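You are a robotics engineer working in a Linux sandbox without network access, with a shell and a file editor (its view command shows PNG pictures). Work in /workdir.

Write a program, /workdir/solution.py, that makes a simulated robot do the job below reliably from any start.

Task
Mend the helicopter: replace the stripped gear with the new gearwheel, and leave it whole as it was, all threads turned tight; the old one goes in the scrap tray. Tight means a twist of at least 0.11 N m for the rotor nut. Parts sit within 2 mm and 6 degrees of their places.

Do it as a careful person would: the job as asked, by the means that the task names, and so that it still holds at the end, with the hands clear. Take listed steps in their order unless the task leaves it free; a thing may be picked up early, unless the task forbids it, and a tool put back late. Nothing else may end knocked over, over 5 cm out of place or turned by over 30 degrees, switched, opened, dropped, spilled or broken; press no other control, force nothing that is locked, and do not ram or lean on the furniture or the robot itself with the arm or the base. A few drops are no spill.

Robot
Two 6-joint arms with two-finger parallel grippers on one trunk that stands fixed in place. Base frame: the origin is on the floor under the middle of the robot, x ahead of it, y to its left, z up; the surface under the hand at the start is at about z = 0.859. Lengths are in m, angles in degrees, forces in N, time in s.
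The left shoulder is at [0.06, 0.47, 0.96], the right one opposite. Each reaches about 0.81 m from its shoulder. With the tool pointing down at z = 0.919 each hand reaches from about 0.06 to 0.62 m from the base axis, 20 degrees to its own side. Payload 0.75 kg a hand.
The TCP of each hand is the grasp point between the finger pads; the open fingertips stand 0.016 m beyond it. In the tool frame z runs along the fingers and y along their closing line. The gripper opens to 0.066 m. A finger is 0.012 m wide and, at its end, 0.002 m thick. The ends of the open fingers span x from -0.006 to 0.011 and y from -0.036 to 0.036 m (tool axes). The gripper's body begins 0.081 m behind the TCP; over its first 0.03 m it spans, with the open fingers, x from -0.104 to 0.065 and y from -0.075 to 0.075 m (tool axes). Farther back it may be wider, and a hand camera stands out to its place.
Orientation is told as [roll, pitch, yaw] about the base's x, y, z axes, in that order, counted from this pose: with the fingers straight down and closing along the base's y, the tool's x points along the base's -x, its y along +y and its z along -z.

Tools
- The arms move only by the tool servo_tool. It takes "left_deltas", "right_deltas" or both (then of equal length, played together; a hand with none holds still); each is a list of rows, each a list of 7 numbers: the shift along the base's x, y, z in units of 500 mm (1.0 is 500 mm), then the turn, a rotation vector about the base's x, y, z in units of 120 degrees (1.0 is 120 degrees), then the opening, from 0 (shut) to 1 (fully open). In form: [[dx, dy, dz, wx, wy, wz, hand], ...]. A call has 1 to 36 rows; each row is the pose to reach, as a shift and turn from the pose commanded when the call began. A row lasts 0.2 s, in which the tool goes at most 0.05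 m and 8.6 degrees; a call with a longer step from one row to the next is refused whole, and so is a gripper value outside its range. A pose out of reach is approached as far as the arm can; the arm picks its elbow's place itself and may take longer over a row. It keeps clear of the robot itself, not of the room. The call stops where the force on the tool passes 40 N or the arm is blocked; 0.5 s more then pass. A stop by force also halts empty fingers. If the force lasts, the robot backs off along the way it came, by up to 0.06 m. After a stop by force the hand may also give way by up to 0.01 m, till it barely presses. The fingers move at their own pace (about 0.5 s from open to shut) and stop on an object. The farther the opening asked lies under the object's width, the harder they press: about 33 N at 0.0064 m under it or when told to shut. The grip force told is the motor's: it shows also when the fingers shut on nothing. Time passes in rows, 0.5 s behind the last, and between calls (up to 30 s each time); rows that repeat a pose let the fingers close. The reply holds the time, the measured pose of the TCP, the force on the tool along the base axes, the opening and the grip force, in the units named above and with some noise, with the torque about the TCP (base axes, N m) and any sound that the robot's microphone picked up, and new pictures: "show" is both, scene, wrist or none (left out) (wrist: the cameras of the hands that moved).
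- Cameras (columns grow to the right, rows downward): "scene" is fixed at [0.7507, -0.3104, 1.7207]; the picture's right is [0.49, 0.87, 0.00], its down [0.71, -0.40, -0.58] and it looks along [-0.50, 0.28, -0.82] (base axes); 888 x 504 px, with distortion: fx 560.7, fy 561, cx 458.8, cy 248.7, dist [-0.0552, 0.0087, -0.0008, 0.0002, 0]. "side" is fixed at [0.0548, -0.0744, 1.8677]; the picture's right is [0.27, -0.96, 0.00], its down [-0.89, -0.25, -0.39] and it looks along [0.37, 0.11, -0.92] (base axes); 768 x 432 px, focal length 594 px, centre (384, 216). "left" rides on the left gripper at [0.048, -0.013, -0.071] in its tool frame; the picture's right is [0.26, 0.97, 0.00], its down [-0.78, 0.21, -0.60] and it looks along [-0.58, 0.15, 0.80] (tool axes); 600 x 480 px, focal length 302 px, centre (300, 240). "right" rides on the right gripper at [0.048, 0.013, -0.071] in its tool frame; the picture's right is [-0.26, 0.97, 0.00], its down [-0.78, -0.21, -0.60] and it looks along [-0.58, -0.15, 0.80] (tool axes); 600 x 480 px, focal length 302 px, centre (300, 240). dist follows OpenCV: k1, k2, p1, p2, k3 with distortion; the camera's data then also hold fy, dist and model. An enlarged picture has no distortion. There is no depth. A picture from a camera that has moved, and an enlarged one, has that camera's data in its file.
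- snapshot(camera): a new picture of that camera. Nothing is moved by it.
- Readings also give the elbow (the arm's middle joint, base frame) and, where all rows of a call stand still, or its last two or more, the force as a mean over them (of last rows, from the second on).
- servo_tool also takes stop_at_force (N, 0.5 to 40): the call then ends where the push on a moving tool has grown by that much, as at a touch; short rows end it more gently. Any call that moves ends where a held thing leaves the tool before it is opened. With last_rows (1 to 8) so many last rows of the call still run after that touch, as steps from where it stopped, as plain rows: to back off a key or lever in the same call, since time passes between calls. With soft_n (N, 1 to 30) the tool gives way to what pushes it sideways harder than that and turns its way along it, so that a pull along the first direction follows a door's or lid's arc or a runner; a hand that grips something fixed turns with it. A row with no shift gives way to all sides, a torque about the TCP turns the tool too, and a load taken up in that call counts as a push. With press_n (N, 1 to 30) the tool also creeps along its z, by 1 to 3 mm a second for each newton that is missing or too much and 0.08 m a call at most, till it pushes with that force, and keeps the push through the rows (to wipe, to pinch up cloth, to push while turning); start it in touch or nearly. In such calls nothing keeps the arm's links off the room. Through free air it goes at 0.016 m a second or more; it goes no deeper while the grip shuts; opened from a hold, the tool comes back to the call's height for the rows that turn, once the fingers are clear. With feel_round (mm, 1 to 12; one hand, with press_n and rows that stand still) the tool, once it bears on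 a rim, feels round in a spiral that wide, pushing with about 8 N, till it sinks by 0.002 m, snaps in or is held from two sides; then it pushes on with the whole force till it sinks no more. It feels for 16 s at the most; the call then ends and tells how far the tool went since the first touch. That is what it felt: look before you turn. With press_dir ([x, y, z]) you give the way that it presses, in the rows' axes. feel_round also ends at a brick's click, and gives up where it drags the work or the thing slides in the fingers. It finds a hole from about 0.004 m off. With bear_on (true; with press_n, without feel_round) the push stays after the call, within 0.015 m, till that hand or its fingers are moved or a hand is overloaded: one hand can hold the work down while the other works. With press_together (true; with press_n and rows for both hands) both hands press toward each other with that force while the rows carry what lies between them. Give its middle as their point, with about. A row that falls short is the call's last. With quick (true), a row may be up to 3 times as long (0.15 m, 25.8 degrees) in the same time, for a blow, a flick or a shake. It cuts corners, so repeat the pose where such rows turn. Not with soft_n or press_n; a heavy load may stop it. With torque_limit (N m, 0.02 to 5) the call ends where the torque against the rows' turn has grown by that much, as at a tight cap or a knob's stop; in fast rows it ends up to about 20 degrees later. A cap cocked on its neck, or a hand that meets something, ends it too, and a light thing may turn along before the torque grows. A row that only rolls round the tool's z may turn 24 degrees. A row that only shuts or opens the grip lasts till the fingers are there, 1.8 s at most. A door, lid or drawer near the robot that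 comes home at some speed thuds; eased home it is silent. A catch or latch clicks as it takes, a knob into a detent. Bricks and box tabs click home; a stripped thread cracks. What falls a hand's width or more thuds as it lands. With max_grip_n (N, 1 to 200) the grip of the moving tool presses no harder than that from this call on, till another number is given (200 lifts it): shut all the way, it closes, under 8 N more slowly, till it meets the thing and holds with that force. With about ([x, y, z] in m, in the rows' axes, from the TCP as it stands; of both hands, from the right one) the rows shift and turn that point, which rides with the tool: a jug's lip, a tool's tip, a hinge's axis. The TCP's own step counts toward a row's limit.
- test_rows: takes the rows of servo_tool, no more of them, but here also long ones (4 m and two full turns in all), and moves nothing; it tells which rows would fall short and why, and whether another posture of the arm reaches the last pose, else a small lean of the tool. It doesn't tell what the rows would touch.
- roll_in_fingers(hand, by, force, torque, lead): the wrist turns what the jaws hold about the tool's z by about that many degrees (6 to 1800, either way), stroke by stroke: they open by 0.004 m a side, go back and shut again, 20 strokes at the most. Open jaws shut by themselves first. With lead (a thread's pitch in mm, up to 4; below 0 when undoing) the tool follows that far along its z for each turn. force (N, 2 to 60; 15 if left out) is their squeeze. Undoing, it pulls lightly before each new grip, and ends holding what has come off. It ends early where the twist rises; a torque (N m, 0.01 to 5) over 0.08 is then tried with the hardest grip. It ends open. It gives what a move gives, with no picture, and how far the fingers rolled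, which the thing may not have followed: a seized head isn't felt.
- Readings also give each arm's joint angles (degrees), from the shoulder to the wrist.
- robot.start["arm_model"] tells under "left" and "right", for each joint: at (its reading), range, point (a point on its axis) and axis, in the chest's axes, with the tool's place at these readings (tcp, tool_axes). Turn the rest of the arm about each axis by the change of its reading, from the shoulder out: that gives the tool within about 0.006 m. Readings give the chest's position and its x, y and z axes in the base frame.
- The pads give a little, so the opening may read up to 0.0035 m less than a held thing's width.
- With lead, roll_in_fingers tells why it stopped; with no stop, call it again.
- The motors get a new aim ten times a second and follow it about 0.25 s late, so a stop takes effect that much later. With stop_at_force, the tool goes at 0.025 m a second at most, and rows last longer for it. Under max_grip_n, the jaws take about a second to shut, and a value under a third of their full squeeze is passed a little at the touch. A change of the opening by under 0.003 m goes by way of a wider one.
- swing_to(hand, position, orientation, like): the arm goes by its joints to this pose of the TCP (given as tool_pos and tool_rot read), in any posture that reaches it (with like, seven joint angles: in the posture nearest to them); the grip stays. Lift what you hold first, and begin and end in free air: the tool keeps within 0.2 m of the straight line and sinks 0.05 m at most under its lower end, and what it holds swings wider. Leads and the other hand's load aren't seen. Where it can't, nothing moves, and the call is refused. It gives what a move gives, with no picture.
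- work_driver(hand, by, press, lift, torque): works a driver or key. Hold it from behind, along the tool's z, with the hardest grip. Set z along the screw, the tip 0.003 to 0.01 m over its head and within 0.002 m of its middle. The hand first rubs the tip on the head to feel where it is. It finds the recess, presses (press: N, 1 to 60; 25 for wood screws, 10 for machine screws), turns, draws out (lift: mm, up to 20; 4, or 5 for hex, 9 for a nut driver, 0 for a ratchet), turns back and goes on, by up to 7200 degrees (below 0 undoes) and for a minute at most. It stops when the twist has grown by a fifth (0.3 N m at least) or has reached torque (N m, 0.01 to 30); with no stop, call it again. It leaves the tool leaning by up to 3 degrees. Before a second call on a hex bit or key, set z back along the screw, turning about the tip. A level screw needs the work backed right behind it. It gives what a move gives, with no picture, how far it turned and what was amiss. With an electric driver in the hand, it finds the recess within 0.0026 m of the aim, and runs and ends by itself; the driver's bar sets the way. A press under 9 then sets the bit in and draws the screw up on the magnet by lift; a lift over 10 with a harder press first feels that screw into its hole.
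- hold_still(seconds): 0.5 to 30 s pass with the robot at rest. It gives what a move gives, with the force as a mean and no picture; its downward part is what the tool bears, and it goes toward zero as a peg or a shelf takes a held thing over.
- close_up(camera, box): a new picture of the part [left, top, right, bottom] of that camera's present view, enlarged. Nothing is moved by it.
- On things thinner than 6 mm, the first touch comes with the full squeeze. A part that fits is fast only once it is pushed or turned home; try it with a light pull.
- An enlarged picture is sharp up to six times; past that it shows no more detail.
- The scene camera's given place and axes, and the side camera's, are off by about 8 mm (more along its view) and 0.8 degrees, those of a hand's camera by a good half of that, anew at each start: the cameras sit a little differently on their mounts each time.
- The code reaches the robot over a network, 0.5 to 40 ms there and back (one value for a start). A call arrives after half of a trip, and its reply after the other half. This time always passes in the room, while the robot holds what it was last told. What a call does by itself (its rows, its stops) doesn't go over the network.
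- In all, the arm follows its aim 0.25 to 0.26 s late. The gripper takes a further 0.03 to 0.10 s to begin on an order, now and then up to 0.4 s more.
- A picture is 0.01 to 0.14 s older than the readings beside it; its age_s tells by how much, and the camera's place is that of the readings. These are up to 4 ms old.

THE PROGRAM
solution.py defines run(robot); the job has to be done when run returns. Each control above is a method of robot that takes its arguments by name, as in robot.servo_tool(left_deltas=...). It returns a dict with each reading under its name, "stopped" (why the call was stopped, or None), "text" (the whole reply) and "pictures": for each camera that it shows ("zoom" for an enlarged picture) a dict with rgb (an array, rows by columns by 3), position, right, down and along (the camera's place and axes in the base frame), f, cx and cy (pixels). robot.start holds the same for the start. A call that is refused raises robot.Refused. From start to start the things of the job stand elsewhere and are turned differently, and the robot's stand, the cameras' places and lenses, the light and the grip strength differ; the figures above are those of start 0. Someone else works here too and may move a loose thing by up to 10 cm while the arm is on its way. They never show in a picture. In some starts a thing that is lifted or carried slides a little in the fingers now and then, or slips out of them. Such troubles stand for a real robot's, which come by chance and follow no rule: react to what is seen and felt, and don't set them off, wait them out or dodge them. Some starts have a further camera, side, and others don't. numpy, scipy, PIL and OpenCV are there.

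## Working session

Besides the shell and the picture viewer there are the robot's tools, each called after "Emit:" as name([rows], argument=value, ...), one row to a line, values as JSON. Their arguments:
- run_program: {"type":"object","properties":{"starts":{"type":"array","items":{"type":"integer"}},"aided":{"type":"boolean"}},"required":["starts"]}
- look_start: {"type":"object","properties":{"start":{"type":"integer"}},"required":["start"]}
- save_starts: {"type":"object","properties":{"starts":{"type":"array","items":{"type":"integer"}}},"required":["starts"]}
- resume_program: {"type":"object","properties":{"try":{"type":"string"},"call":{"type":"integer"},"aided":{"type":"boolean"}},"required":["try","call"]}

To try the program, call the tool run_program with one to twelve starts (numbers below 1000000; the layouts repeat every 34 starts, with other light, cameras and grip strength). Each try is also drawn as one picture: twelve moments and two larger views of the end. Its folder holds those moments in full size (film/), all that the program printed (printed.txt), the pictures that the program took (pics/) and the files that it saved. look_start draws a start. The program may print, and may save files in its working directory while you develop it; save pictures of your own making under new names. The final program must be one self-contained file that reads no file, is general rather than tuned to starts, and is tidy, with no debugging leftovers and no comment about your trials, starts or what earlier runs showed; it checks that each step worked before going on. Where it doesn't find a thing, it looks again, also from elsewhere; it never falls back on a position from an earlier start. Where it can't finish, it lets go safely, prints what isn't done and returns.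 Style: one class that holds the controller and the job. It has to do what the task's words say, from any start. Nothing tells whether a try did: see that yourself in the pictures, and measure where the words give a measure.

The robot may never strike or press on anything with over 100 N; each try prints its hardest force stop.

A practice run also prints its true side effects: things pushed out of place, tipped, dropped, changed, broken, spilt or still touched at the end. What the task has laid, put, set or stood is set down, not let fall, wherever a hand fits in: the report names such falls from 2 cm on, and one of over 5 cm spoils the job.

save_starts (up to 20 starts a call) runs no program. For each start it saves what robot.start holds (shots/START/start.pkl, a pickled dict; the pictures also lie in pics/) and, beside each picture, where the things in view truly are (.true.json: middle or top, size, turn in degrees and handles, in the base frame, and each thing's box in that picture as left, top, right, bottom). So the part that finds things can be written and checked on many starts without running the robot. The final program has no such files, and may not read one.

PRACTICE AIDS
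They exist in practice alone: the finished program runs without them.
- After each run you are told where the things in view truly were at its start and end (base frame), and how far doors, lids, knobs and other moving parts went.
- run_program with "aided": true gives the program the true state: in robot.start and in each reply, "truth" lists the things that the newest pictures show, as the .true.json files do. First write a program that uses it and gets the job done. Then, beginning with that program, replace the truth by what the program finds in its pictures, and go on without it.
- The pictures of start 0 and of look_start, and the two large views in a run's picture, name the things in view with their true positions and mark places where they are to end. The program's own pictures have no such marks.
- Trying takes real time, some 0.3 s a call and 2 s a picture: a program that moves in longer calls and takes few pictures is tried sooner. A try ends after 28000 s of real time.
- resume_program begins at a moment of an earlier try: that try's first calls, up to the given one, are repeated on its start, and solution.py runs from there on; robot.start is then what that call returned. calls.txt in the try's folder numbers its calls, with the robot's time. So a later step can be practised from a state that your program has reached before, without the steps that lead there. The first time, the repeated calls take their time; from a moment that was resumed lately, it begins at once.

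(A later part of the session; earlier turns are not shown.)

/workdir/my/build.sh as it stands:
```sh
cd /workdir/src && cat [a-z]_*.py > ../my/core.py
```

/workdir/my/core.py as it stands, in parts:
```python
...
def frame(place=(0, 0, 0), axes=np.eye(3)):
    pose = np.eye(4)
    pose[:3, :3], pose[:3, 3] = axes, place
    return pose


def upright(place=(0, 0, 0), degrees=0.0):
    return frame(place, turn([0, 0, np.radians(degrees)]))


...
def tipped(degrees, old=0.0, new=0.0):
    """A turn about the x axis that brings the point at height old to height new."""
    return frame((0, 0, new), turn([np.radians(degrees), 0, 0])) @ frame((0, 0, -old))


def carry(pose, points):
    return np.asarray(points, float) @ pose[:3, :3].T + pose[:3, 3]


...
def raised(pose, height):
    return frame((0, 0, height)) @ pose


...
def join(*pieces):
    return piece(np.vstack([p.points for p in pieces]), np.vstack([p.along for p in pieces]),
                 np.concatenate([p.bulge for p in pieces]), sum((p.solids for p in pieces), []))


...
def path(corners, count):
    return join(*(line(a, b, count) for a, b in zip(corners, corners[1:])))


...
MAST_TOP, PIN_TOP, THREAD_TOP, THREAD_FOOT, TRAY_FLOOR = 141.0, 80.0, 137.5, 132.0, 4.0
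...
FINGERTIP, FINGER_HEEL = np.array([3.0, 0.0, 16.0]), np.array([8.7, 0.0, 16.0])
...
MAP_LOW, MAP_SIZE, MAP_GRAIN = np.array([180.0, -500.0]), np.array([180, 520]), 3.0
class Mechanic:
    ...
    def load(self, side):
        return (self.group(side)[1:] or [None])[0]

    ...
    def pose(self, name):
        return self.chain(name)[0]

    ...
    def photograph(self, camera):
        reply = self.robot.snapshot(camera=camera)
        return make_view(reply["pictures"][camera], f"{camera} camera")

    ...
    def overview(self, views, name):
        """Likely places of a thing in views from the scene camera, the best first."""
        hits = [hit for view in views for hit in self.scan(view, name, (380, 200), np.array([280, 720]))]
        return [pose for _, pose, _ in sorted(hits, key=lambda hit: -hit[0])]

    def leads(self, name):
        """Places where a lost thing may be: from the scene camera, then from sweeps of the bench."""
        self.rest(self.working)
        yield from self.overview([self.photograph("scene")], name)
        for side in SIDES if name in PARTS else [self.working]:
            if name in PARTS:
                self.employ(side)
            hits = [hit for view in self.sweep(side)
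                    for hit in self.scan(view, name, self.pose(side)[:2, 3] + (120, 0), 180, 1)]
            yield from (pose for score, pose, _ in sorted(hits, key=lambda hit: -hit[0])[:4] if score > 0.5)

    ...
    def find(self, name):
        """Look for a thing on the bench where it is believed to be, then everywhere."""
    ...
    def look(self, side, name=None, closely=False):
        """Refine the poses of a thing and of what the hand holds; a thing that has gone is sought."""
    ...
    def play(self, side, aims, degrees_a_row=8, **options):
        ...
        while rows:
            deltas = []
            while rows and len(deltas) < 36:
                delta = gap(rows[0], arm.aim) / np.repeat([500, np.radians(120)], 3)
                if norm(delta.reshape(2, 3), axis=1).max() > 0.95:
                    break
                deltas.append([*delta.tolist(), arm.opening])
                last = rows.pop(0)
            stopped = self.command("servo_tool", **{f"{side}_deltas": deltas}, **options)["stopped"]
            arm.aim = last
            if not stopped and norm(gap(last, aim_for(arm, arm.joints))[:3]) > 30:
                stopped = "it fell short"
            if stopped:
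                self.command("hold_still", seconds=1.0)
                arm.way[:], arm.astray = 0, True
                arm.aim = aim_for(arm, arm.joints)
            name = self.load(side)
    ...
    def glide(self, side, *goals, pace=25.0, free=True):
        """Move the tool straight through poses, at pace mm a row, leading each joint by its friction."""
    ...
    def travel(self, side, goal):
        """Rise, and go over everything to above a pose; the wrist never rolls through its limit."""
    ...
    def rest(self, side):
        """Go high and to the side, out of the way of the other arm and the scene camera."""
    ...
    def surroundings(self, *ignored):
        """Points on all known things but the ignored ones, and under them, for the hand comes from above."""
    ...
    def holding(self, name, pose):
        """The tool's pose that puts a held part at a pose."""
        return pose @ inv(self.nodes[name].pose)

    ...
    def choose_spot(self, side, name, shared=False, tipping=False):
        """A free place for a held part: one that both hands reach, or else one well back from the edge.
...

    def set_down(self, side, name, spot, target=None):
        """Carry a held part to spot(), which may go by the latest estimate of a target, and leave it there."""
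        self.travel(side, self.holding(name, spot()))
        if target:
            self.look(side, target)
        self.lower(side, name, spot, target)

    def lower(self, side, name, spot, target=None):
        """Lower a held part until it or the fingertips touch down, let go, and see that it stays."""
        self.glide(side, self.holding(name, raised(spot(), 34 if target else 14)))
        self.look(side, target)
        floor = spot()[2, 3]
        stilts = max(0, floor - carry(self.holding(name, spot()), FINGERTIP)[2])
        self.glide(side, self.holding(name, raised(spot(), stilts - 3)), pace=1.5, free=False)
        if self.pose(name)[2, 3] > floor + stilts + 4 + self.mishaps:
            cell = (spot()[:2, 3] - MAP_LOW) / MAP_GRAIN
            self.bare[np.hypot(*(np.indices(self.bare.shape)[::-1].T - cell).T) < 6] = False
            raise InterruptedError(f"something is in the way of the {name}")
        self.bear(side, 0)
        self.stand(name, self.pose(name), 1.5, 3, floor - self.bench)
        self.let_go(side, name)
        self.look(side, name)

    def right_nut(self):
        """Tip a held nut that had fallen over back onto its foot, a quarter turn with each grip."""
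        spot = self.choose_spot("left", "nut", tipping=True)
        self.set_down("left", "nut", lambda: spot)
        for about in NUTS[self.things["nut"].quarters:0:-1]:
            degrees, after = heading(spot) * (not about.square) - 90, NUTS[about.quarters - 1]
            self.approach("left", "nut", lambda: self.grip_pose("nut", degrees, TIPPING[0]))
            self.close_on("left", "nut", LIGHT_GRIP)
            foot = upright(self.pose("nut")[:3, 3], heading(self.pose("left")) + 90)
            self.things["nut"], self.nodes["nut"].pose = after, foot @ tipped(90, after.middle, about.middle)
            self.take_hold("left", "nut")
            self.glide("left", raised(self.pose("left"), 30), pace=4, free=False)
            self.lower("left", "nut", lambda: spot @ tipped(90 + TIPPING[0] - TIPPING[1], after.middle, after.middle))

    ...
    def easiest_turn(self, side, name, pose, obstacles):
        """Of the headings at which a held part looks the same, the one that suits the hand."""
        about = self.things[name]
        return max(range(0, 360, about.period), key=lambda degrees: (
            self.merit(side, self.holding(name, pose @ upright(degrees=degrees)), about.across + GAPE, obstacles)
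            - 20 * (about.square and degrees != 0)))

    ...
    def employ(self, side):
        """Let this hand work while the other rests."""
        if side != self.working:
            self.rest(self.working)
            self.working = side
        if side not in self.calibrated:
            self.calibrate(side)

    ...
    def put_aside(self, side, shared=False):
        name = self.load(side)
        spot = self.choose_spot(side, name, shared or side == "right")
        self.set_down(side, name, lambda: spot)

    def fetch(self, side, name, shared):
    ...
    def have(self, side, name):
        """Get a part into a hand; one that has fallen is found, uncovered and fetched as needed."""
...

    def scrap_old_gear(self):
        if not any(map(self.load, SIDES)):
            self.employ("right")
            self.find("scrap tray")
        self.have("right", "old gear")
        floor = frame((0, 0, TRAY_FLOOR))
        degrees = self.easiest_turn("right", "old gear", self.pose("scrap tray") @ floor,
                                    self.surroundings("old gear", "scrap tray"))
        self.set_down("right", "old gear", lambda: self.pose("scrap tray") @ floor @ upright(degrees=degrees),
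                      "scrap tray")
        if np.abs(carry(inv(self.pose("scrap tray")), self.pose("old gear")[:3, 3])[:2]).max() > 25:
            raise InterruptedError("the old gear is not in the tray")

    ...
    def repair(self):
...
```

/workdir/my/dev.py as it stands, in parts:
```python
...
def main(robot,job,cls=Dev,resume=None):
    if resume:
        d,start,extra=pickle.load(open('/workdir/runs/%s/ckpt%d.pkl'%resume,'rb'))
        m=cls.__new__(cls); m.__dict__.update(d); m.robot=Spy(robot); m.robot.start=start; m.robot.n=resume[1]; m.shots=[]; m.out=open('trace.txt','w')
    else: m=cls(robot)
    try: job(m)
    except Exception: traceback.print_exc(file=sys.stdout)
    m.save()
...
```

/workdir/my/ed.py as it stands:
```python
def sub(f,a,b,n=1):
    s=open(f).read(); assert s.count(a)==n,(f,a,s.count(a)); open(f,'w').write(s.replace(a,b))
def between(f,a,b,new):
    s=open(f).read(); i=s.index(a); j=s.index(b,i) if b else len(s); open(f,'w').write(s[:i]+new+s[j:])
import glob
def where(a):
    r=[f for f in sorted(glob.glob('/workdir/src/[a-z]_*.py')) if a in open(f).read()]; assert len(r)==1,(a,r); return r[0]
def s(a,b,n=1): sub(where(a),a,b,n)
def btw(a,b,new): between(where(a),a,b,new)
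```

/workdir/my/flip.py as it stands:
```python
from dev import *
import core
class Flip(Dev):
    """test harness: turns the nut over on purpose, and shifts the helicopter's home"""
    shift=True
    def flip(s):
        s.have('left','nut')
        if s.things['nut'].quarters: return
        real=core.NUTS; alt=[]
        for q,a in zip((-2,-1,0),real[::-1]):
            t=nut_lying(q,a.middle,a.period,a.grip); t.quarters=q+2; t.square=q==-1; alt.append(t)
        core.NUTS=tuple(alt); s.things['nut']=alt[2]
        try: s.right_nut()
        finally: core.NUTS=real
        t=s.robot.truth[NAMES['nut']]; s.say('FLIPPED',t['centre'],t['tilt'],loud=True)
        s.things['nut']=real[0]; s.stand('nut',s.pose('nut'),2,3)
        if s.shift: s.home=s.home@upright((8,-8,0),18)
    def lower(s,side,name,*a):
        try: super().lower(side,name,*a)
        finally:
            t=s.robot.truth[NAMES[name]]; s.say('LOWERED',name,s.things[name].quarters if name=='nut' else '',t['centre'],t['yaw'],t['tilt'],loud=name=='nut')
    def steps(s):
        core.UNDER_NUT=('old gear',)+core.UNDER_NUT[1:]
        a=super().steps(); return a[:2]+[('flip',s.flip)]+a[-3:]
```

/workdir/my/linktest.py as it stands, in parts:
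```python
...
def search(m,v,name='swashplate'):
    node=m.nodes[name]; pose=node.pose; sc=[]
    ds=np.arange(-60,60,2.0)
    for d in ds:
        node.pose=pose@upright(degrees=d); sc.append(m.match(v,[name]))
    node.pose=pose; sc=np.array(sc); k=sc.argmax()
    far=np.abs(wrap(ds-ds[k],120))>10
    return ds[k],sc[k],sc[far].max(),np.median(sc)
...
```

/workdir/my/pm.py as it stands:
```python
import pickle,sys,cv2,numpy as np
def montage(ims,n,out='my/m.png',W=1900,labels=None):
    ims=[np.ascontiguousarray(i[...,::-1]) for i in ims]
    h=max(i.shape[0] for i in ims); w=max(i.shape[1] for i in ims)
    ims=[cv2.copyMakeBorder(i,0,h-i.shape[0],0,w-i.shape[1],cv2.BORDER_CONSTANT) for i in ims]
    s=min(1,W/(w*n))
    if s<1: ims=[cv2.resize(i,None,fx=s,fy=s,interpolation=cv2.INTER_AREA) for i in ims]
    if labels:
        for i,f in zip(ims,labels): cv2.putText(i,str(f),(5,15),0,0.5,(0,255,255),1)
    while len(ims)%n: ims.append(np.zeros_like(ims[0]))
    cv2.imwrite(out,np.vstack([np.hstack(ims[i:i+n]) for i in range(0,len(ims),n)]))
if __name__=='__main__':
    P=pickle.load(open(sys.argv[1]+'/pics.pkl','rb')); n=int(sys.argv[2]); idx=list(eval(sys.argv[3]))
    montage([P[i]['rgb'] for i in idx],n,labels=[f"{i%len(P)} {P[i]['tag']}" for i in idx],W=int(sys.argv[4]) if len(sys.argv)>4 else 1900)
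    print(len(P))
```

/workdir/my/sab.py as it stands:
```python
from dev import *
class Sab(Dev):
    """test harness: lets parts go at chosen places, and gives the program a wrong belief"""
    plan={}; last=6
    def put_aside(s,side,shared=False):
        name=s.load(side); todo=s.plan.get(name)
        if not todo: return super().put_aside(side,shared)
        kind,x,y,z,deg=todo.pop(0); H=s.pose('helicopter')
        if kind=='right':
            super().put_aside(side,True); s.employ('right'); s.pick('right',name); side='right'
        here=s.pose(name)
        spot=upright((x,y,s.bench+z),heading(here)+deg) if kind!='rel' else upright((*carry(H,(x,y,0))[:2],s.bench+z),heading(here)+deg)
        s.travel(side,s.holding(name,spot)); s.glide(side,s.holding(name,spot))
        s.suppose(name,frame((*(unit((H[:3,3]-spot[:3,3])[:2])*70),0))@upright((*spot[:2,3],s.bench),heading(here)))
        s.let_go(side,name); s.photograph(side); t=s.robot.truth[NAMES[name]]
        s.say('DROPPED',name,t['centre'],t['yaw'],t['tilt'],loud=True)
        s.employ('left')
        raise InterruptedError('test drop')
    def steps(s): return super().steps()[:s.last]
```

View /workdir/my/m.png

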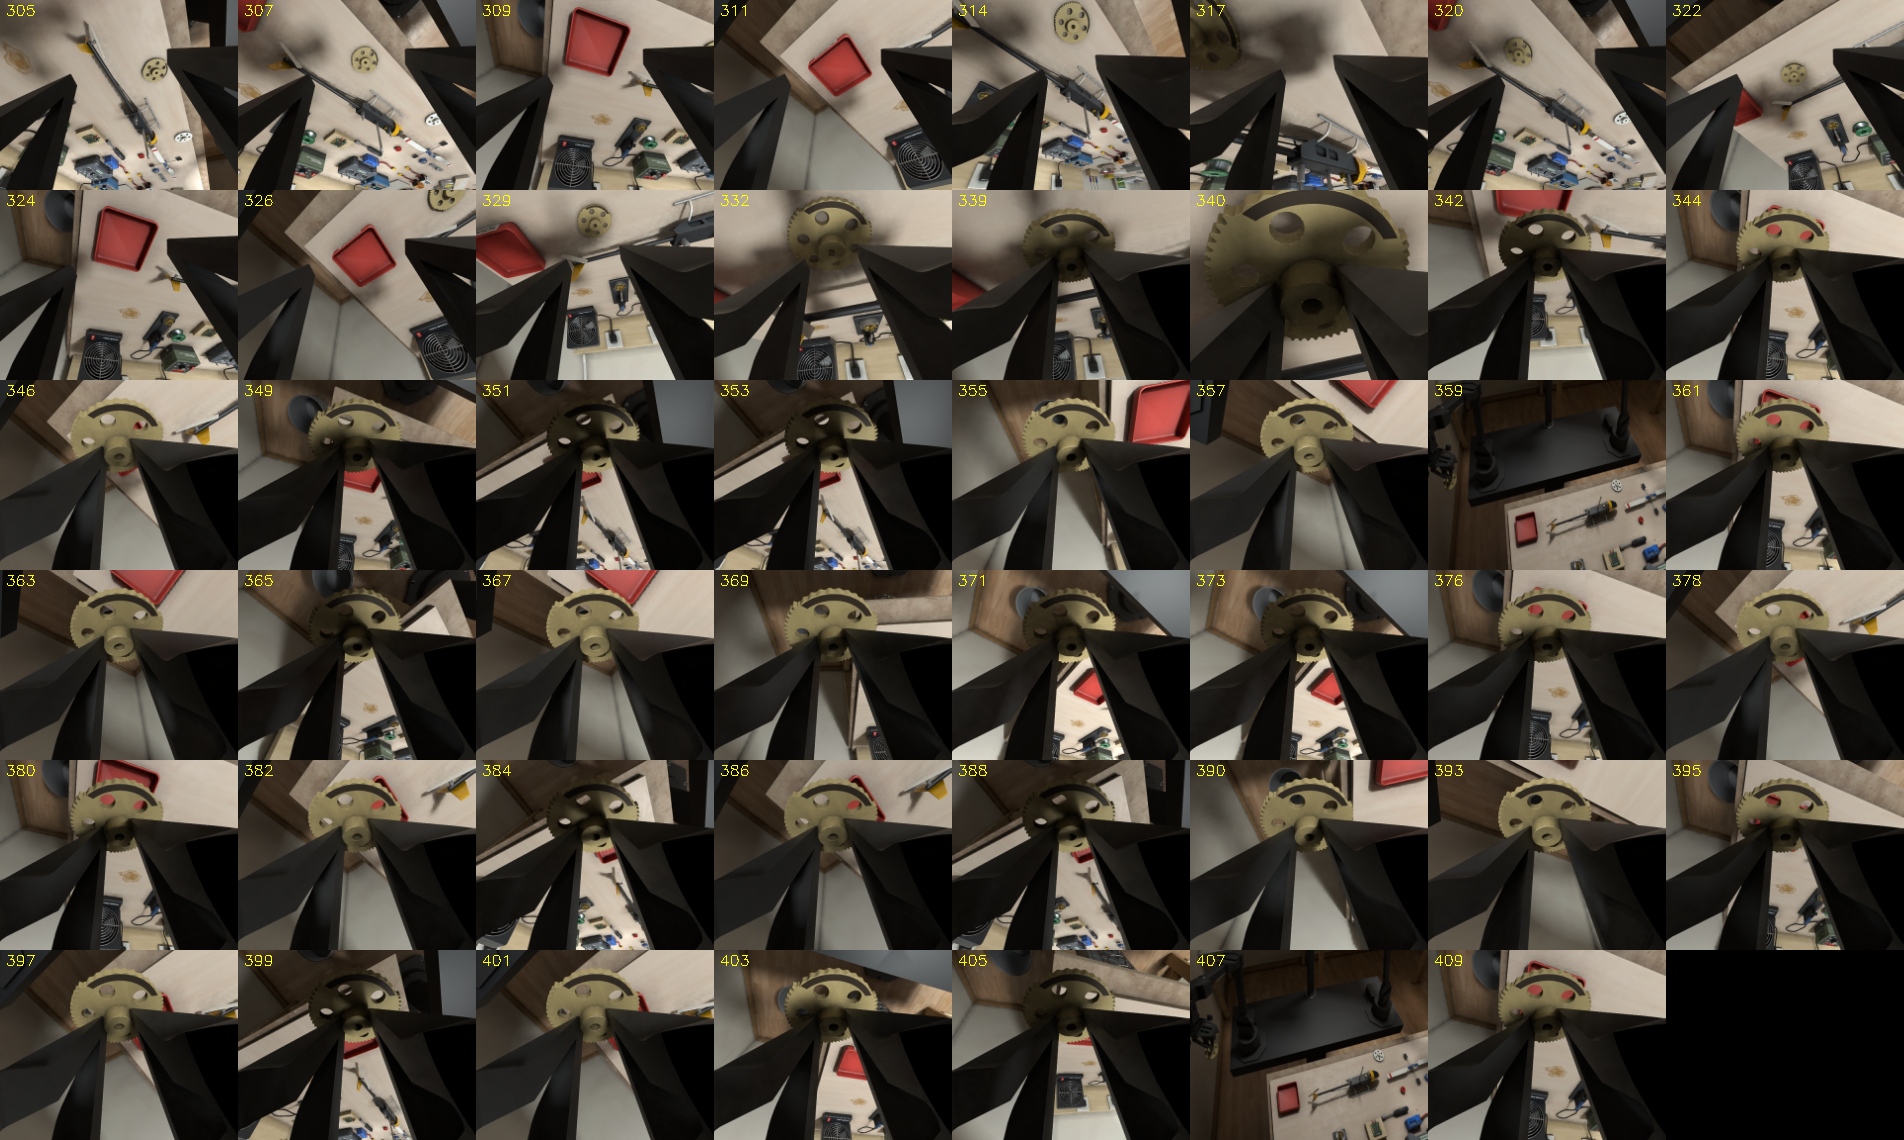

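```bash
cd /workdir/my; python3 - <<'E'
import glob,cv2,os
from pm import montage
fs=[f for f in sorted(glob.glob('../runs/041_start267/pics/*.png')) if 30<=int(os.path.basename(f)[:3])<=260][:24]
ims=[cv2.resize(cv2.imread(f)[...,::-1],(300,240),interpolation=cv2.INTER_AREA) for f in fs]
montage(ims,6,out='m.png',labels=[os.path.basename(f)[:-4] for f in fs]); print(len(fs))
E
sed -n '30,130p' ../runs/041_start267/calls.txt | tr '\n' ';' | sed 's/servo_tool/sv/g; s/snapshot/SN/g; s/ s / /g' | cut -c1-2000
```

```text
24
30 56.9 SN;31 60.5 sv;32 60.5 SN;33 62.1 sv;34 66.7 sv;35 66.8 SN;36 68.7 sv;37 68.7 SN;38 72.3 sv;39 74.0 sv;40 75.2 sv;41 76.7 sv;42 77.9 sv;43 79.6 sv;44 81.2 sv;45 83.1 sv;46 84.3 sv;47 85.8 sv;48 87.4 sv;49 88.9 sv;50 90.9 sv;51 90.9 SN;52 92.7 sv;53 95.2 sv;54 96.4 sv;55 97.9 sv;56 99.1 sv;57 101.4 sv;58 103.0 sv;59 104.9 sv;60 106.1 sv;61 107.4 sv;62 109.0 sv;63 110.5 sv;64 112.5 sv;65 112.5 SN;66 113.8 sv;67 115.3 sv;68 116.5 sv;69 118.8 sv;70 120.4 sv;71 122.3 sv;72 123.5 sv;73 125.0 sv;74 126.6 sv;75 128.1 sv;76 130.1 sv;77 130.1 SN;78 131.8 sv;79 134.4 sv;80 135.5 sv;81 137.3 sv;82 138.4 sv;83 140.8 sv;84 142.4 sv;85 144.4 sv;86 145.6 sv;87 147.1 sv;88 148.7 sv;89 150.2 sv;90 152.2 sv;91 152.2 SN;92 153.7 sv;93 156.8 sv;94 158.0 sv;95 159.6 sv;96 161.3 sv;97 162.5 sv;98 165.2 sv;99 166.8 sv;100 168.7 sv;101 169.8 sv;102 171.4 sv;103 173.0 sv;104 174.5 sv;105 176.5 sv;106 176.5 SN;107 179.2 sv;108 181.2 sv;109 183.3 sv;110 185.5 sv;111 186.6 sv;112 188.2 sv;113 189.9 sv;114 191.1 sv;115 194.0 sv;116 195.6 sv;117 197.6 sv;118 198.7 sv;119 200.2 sv;120 201.9 sv;121 203.4 sv;122 205.4 sv;123 205.4 SN;124 207.1 sv;125 209.5 sv;126 211.3 sv;127 212.4 sv;128 213.9 sv;129 215.1 sv;130 217.5 sv;
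```

View /workdir/my/m.png

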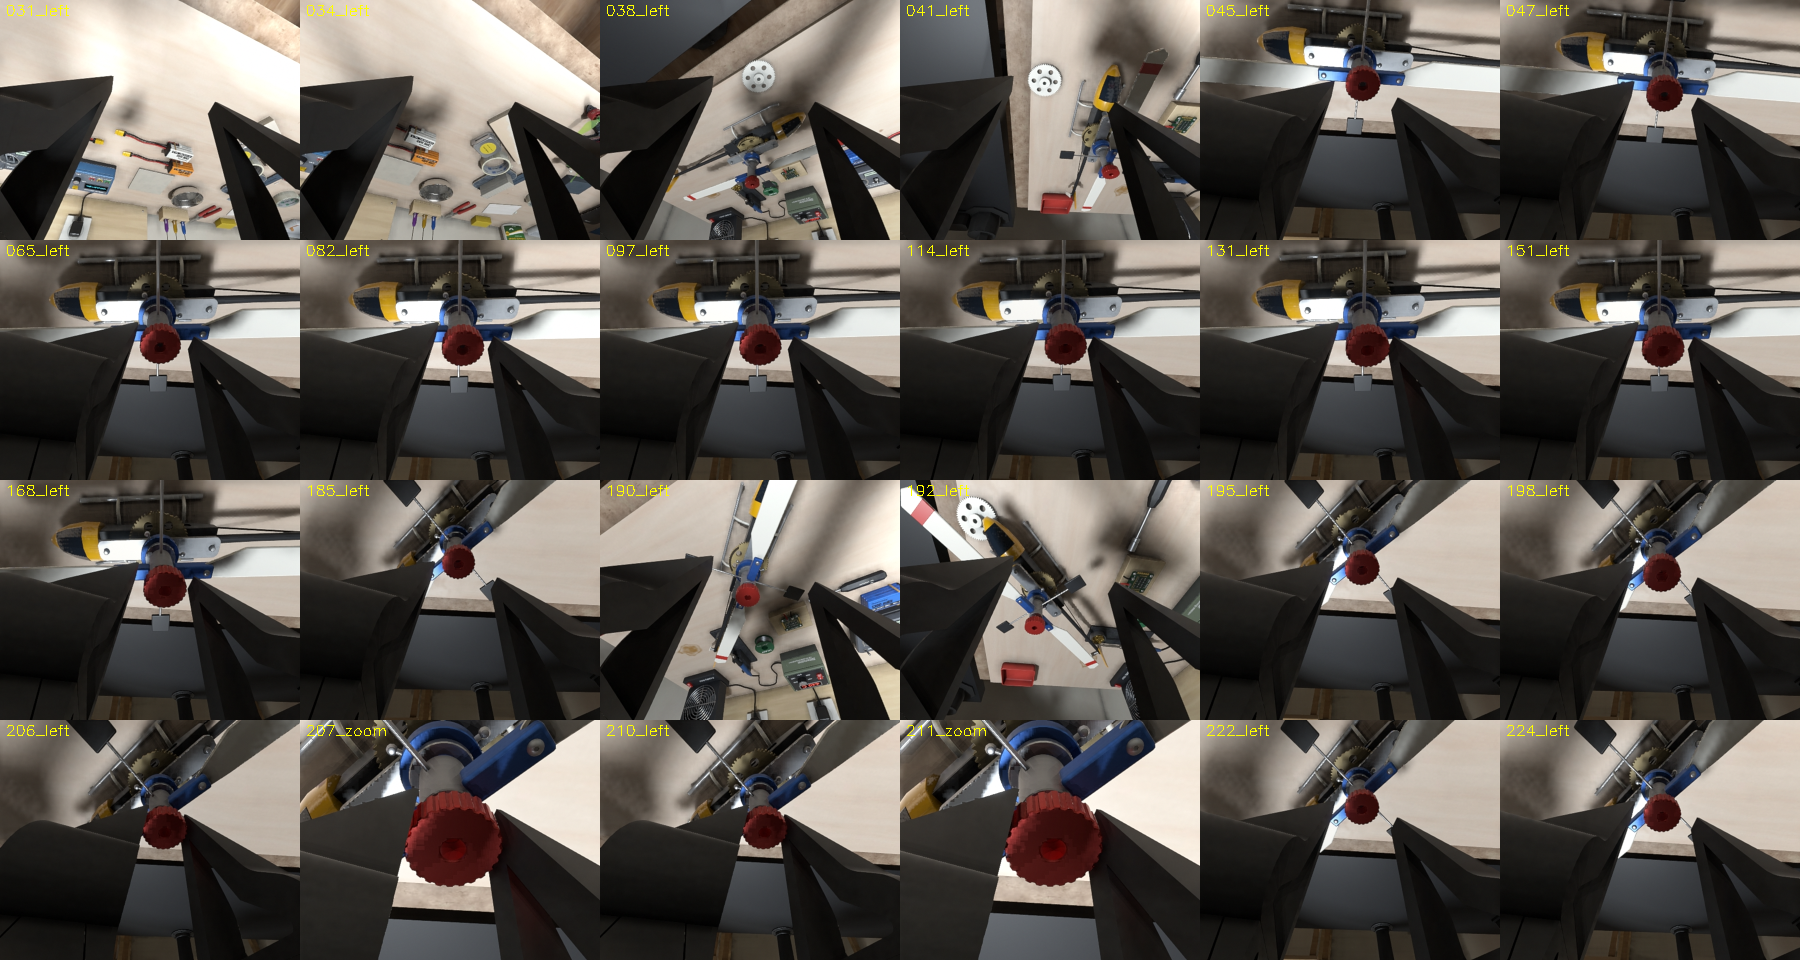

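```bash
cd /workdir/my; python3 - <<'E'
import glob,cv2,os
from pm import montage
fs=[f for f in sorted(glob.glob('../runs/041_start267/pics/*.png')) if 'zoom' not in f]
print(' '.join(os.path.basename(f)[:5] for f in fs))
a=[f for f in fs if 224<int(os.path.basename(f)[:3])<=262]
b=[f for f in fs if 590<int(os.path.basename(f)[:3])<=760]
fs=(a[:6]+b)[:40]
ims=[cv2.resize(cv2.imread(f)[...,::-1],(240,192),interpolation=cv2.INTER_AREA) for f in fs]
montage(ims,8,out='m.png',labels=[os.path.basename(f)[:3] for f in fs]); print(len(fs))
E
sed -n '130,200p' ../runs/041_start267/calls.txt | tr '\n' ';' | sed 's/servo_tool/sv/g; s/snapshot/SN/g; s/ s / /g' | cut -c1-1500
```

```text
000_l 000_r 000_s 000_s 003_s 006_l 008_l 011_l 014_l 016_l 019_l 021_l 024_l 026_l 029_l 031_l 034_l 038_l 041_l 045_l 047_l 065_l 082_l 097_l 114_l 131_l 151_l 168_l 185_l 190_l 192_l 195_l 198_l 206_l 210_l 222_l 224_l 235_l 238_l 246_l 250_l 256_l 262_l 265_l 267_l 278_l 282_l 288_l 291_l 293_l 301_l 305_l 310_l 314_l 316_l 326_l 330_l 335_l 339_l 341_l 348_l 353_l 358_l 363_r 365_r 368_r 370_r 372_r 374_r 376_r 379_r 381_r 385_r 387_r 389_r 391_r 394_r 396_r 404_r 407_r 409_r 414_r 419_l 421_l 438_l 440_l 443_l 445_l 461_l 463_l 477_l 480_l 490_l 496_l 500_l 502_l 509_l 512_l 521_l 527_l 531_l 533_l 545_l 548_l 550_l 557_l 560_l 568_l 574_l 579_l 581_l 589_l 594_l 605_l 611_l 615_l 617_l 628_l 633_l 638_l 642_l 644_l 652_l 657_l 662_l 665_l 667_l 674_l 678_l 696_l 702_l 706_l 708_l 715_l 719_l 725_l 733_l 736_l 741_l 747_l 755_l 758_l 767_l 769_l 783_l 797_l 811_l 824_l 838_l 848_l 854_l 859_l 864_l 869_l 874_l 879_l 884_l 889_l 894_l 899_l 904_l 909_l 918_l 926_l 932_l 936_l 938_l 940_l 942_l 944_l 946_l 953_l 955_l 956_l
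36
130 217.5 sv;131 219.0 sv;132 221.0 sv;133 222.1 sv;134 223.7 sv;135 225.2 sv;136 226.8 sv;137 228.7 sv;138 228.7 SN;139 230.0 sv;140 231.6 sv;141 232.7 sv;142 235.1 sv;143 236.7 sv;144 238.2 sv;145 239.7 hold_still;146 241.3 sv;147 242.6 sv;148 244.6 sv;149 245.4 swing_to;150 249.8 sv;151 253.5 sv;152 255.2 sv;153 255.3 SN;154 260.7 sv;155 263.1 sv;156 264.6 sv;157 264.7 SN;158 269.9 sv;159 269.9 SN;160 271.6 sv;161 276.2 sv;162 276.2 SN;163 278.2 sv;164 278.2 SN;165 281.9 sv;166 283.6 sv;167 286.2 sv;168 287.6 sv;169 289.7 sv;170 290.9 sv;171 292.4 sv;172 292.4 SN;173 293.4 close_up;174 295.6 sv;175 295.6 SN;176 296.6 close_up;177 298.4 sv;178 299.6 sv;179 300.6 sv;180 302.1 hold_still;181 303.6 sv;182 305.0 sv;183 306.9 sv;184 307.7 swing_to;185 309.9 sv;186 309.9 SN;187 311.9 sv;188 311.9 SN;189 315.6 sv;190 317.6 sv;191 319.3 sv;192 321.9 sv;193 323.8 sv;194 325.8 sv;195 327.7 sv;196 328.9 sv;197 330.4 sv;198 330.5 SN;199 331.4 close_up;200 333.7 sv;
```

View /workdir/my/m.png

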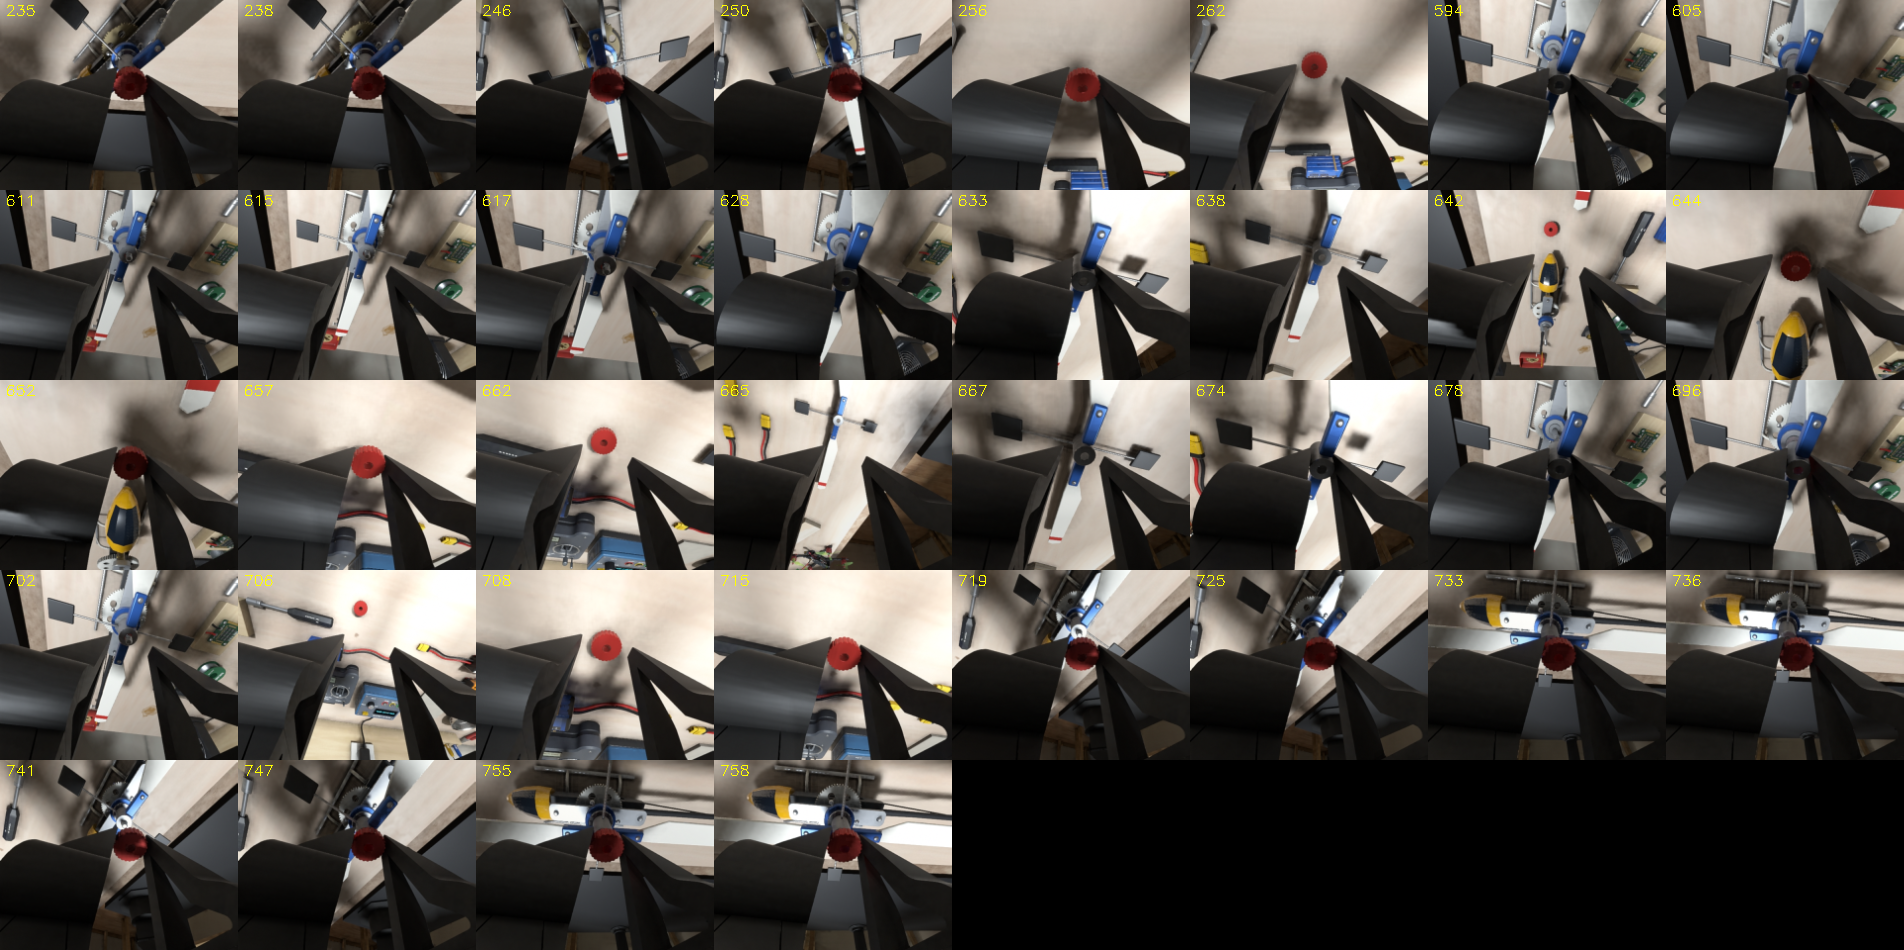

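```bash
cd /workdir; grep -l "torque grew" runs/*/printed.txt runs/*/trace.txt 2>/dev/null | tr '\n' ' '; echo; for f in $(grep -l "torque grew" runs/*/trace.txt); do echo $f; grep -B4 -A1 -m1 "torque grew" $f | cut -c1-190; done | head -40
python3 - <<'E'
import re,glob
# how far the helicopter turned in each undo stroke, over all traced runs
import collections
big=[];n=0
for f in sorted(glob.glob('/workdir/runs/0[23]*/trace.txt')):
    last=-90
    for l in open(f):
        if 'STEP lay_aside' in l: break
        m=re.search(r'roll (-?\d+) turns ([\d.-]+) \[(.*?)\]',l)
        if m and m[3]:
            h=float(m[3].split(',')[-1]); n+=int(m[1])>0
            if abs(h-last)>7: big.append((f.split('/')[3],m[1],m[2],h-last))
            last=h
print(n,big)
E
```

```text
runs/041_start267/printed.txt 
732 [('029_start31', '-300', '5.17', 17.0)]
```

```bash
cd /workdir; python3 - <<'E'
import sys; sys.path.insert(0,'my')
from ed import *
btw('    def set_down(self, side, name, spot, target=None):','            self.bare[np.hypot','''    def set_down(self, side, name, spot, rim=0):
        self.travel(side, self.holding(name, spot))
        self.lower(side, name, spot, rim)

    def lower(self, side, name, spot, rim=0):
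        """Lower a held part past any rim until it or the fingertips touch down, let go, and see that it stays."""
        self.glide(side, self.holding(name, raised(spot, rim + 14)))
        self.look(side)
        floor = spot[2, 3]
        stilts = max(0, floor - carry(self.holding(name, spot), FINGERTIP)[2])
        self.glide(side, self.holding(name, raised(spot, stilts - 3)), pace=1.5, free=False)
        if self.pose(name)[2, 3] > floor + stilts + 4 + self.mishaps:
            cell = (spot[:2, 3] - MAP_LOW) / MAP_GRAIN
''')
s('self.set_down("left", "nut", lambda: spot)','self.set_down("left", "nut", spot)')
s('self.lower("left", "nut", lambda: spot @ tipped(','self.lower("left", "nut", spot @ tipped(')
s('''        spot = self.choose_spot(side, name, shared or side == "right")
        self.set_down(side, name, lambda: spot)
''','''        self.set_down(side, name, self.choose_spot(side, name, shared or side == "right"))
''')
btw('    def scrap_old_gear(self):','        if np.abs(carry(inv(self.pose("scrap tray"))','''    def scrap_old_gear(self):
        """The held gear hides the tray, so the empty hand looks at it before and after."""
        if self.load(self.working):
            self.put_aside(self.working, shared=True)
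        self.employ("right")
        self.find("scrap tray")
        self.have("right", "old gear")
        floor = raised(self.pose("scrap tray"), TRAY_FLOOR)
        degrees = self.easiest_turn("right", "old gear", floor, self.surroundings("old gear", "scrap tray"))
        self.set_down("right", "old gear", floor @ upright(degrees=degrees), rim=22)
        self.find("scrap tray")
''')
s('''        self.rest(self.working)
        yield from self.overview(''','''        if self.load(self.working):  # the search leads out over the bench's edge
            self.put_aside(self.working)
        self.rest(self.working)
        yield from self.overview(''')
E
bash my/build.sh; diff my/core_v6.py my/core.py; grep -n "set_down\|\.lower(" my/core.py my/sab.py my/flip.py my/shove.py my/dev.py
```

```text
957a958,959
>         if self.load(self.working):  # the search leads out over the bench's edge
>             self.put_aside(self.working)
1413,1426c1415,1425
<     def set_down(self, side, name, spot, target=None):
<         """Carry a held part to spot(), which may go by the latest estimate of a target, and leave it there."""
<         self.travel(side, self.holding(name, spot()))
<         if target:
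<             self.look(side, target)
<         self.lower(side, name, spot, target)
< 
<     def lower(self, side, name, spot, target=None):
<         """Lower a held part until it or the fingertips touch down, let go, and see that it stays."""
<         self.glide(side, self.holding(name, raised(spot(), 34 if target else 14)))
<         self.look(side, target)
<         floor = spot()[2, 3]
<         stilts = max(0, floor - carry(self.holding(name, spot()), FINGERTIP)[2])
<         self.glide(side, self.holding(name, raised(spot(), stilts - 3)), pace=1.5, free=False)
---
>     def set_down(self, side, name, spot, rim=0):
>         self.travel(side, self.holding(name, spot))
>         self.lower(side, name, spot, rim)
> 
>     def lower(self, side, name, spot, rim=0):
>         """Lower a held part past any rim until it or the fingertips touch down, let go, and see that it stays."""
>         self.glide(side, self.holding(name, raised(spot, rim + 14)))
>         self.look(side)
>         floor = spot[2, 3]
>         stilts = max(0, floor - carry(self.holding(name, spot), FINGERTIP)[2])
>         self.glide(side, self.holding(name, raised(spot, stilts - 3)), pace=1.5, free=False)
1428c1427
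<             cell = (spot()[:2, 3] - MAP_LOW) / MAP_GRAIN
---
>             cell = (spot[:2, 3] - MAP_LOW) / MAP_GRAIN
1439c1438
<         self.set_down("left", "nut", lambda: spot)
---
>         self.set_down("left", "nut", spot)
1448c1447
<             self.lower("left", "nut", lambda: spot @ tipped(90 + TIPPING[0] - TIPPING[1], after.middle, after.middle))
---
>             self.lower("left", "nut", spot @ tipped(90 + TIPPING[0] - TIPPING[1], after.middle, after.middle))
1641,1642c1640
<         spot = self.choose_spot(side, name, shared or side == "right")
<         self.set_down(side, name, lambda: spot)
---
>         self.set_down(side, name, self.choose_spot(side, name, shared or side == "right"))
1697,1699c1695,1699
<         if not any(map(self.load, SIDES)):
<             self.employ("right")
<             self.find("scrap tray")
---
>         """The held gear hides the tray, so the empty hand looks at it before and after."""
>         if self.load(self.working):
>             self.put_aside(self.working, shared=True)
>         self.employ("right")
>         self.find("scrap tray")
1701,1705c1701,1704
<         floor = frame((0, 0, TRAY_FLOOR))
<         degrees = self.easiest_turn("right", "old gear", self.pose("scrap tray") @ floor,
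<                                     self.surroundings("old gear", "scrap tray"))
<         self.set_down("right", "old gear", lambda: self.pose("scrap tray") @ floor @ upright(degrees=degrees),
<                       "scrap tray")
---
>         floor = raised(self.pose("scrap tray"), TRAY_FLOOR)
>         degrees = self.easiest_turn("right", "old gear", floor, self.surroundings("old gear", "scrap tray"))
>         self.set_down("right", "old gear", floor @ upright(degrees=degrees), rim=22)
>         self.find("scrap tray")
my/core.py:1415:    def set_down(self, side, name, spot, rim=0):
my/core.py:1417:        self.lower(side, name, spot, rim)
my/core.py:1438:        self.set_down("left", "nut", spot)
my/core.py:1447:            self.lower("left", "nut", spot @ tipped(90 + TIPPING[0] - TIPPING[1], after.middle, after.middle))
my/core.py:1640:        self.set_down(side, name, self.choose_spot(side, name, shared or side == "right"))
my/core.py:1703:        self.set_down("right", "old gear", floor @ upright(degrees=degrees), rim=22)
my/flip.py:19:        try: super().lower(side,name,*a)
my/shove.py:9:        s.set_down('left',name,lambda:spot)
my/dev.py:96:        if 'sound' in r['text'].lower() or 'heard' in r['text'].lower(): s.say('TEXT',[l for l in r['text'].split('\n') if 'sound' in l.lower() or 'heard' in l.lower()])
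```

```bash
cd /workdir; sed -i 's/lambda:spot/spot/' my/shove.py; cat > solution.py <<'E'
import sys; sys.path.insert(0,'/workdir/my')
from dev import *
class T(Dev):
    done=False
    def steps(s): return super().steps()[:8]
    def have(s,side,name):
        super().have(side,name)
        if side=='right' and not s.done:
            s.done=True
            c=s.robot.truth['scrap tray']['centre']
            d=(0,55,0) if c[1]>-0.13 else (100,10,0) if c[0]>0.45 else None
            if d:
                print('corrupting',d); n=s.nodes['scrap tray']; n.pose=frame(d)@n.pose
def run(robot): main(robot,lambda m:m.repair(),T)
E
```

```text
(no output)
```

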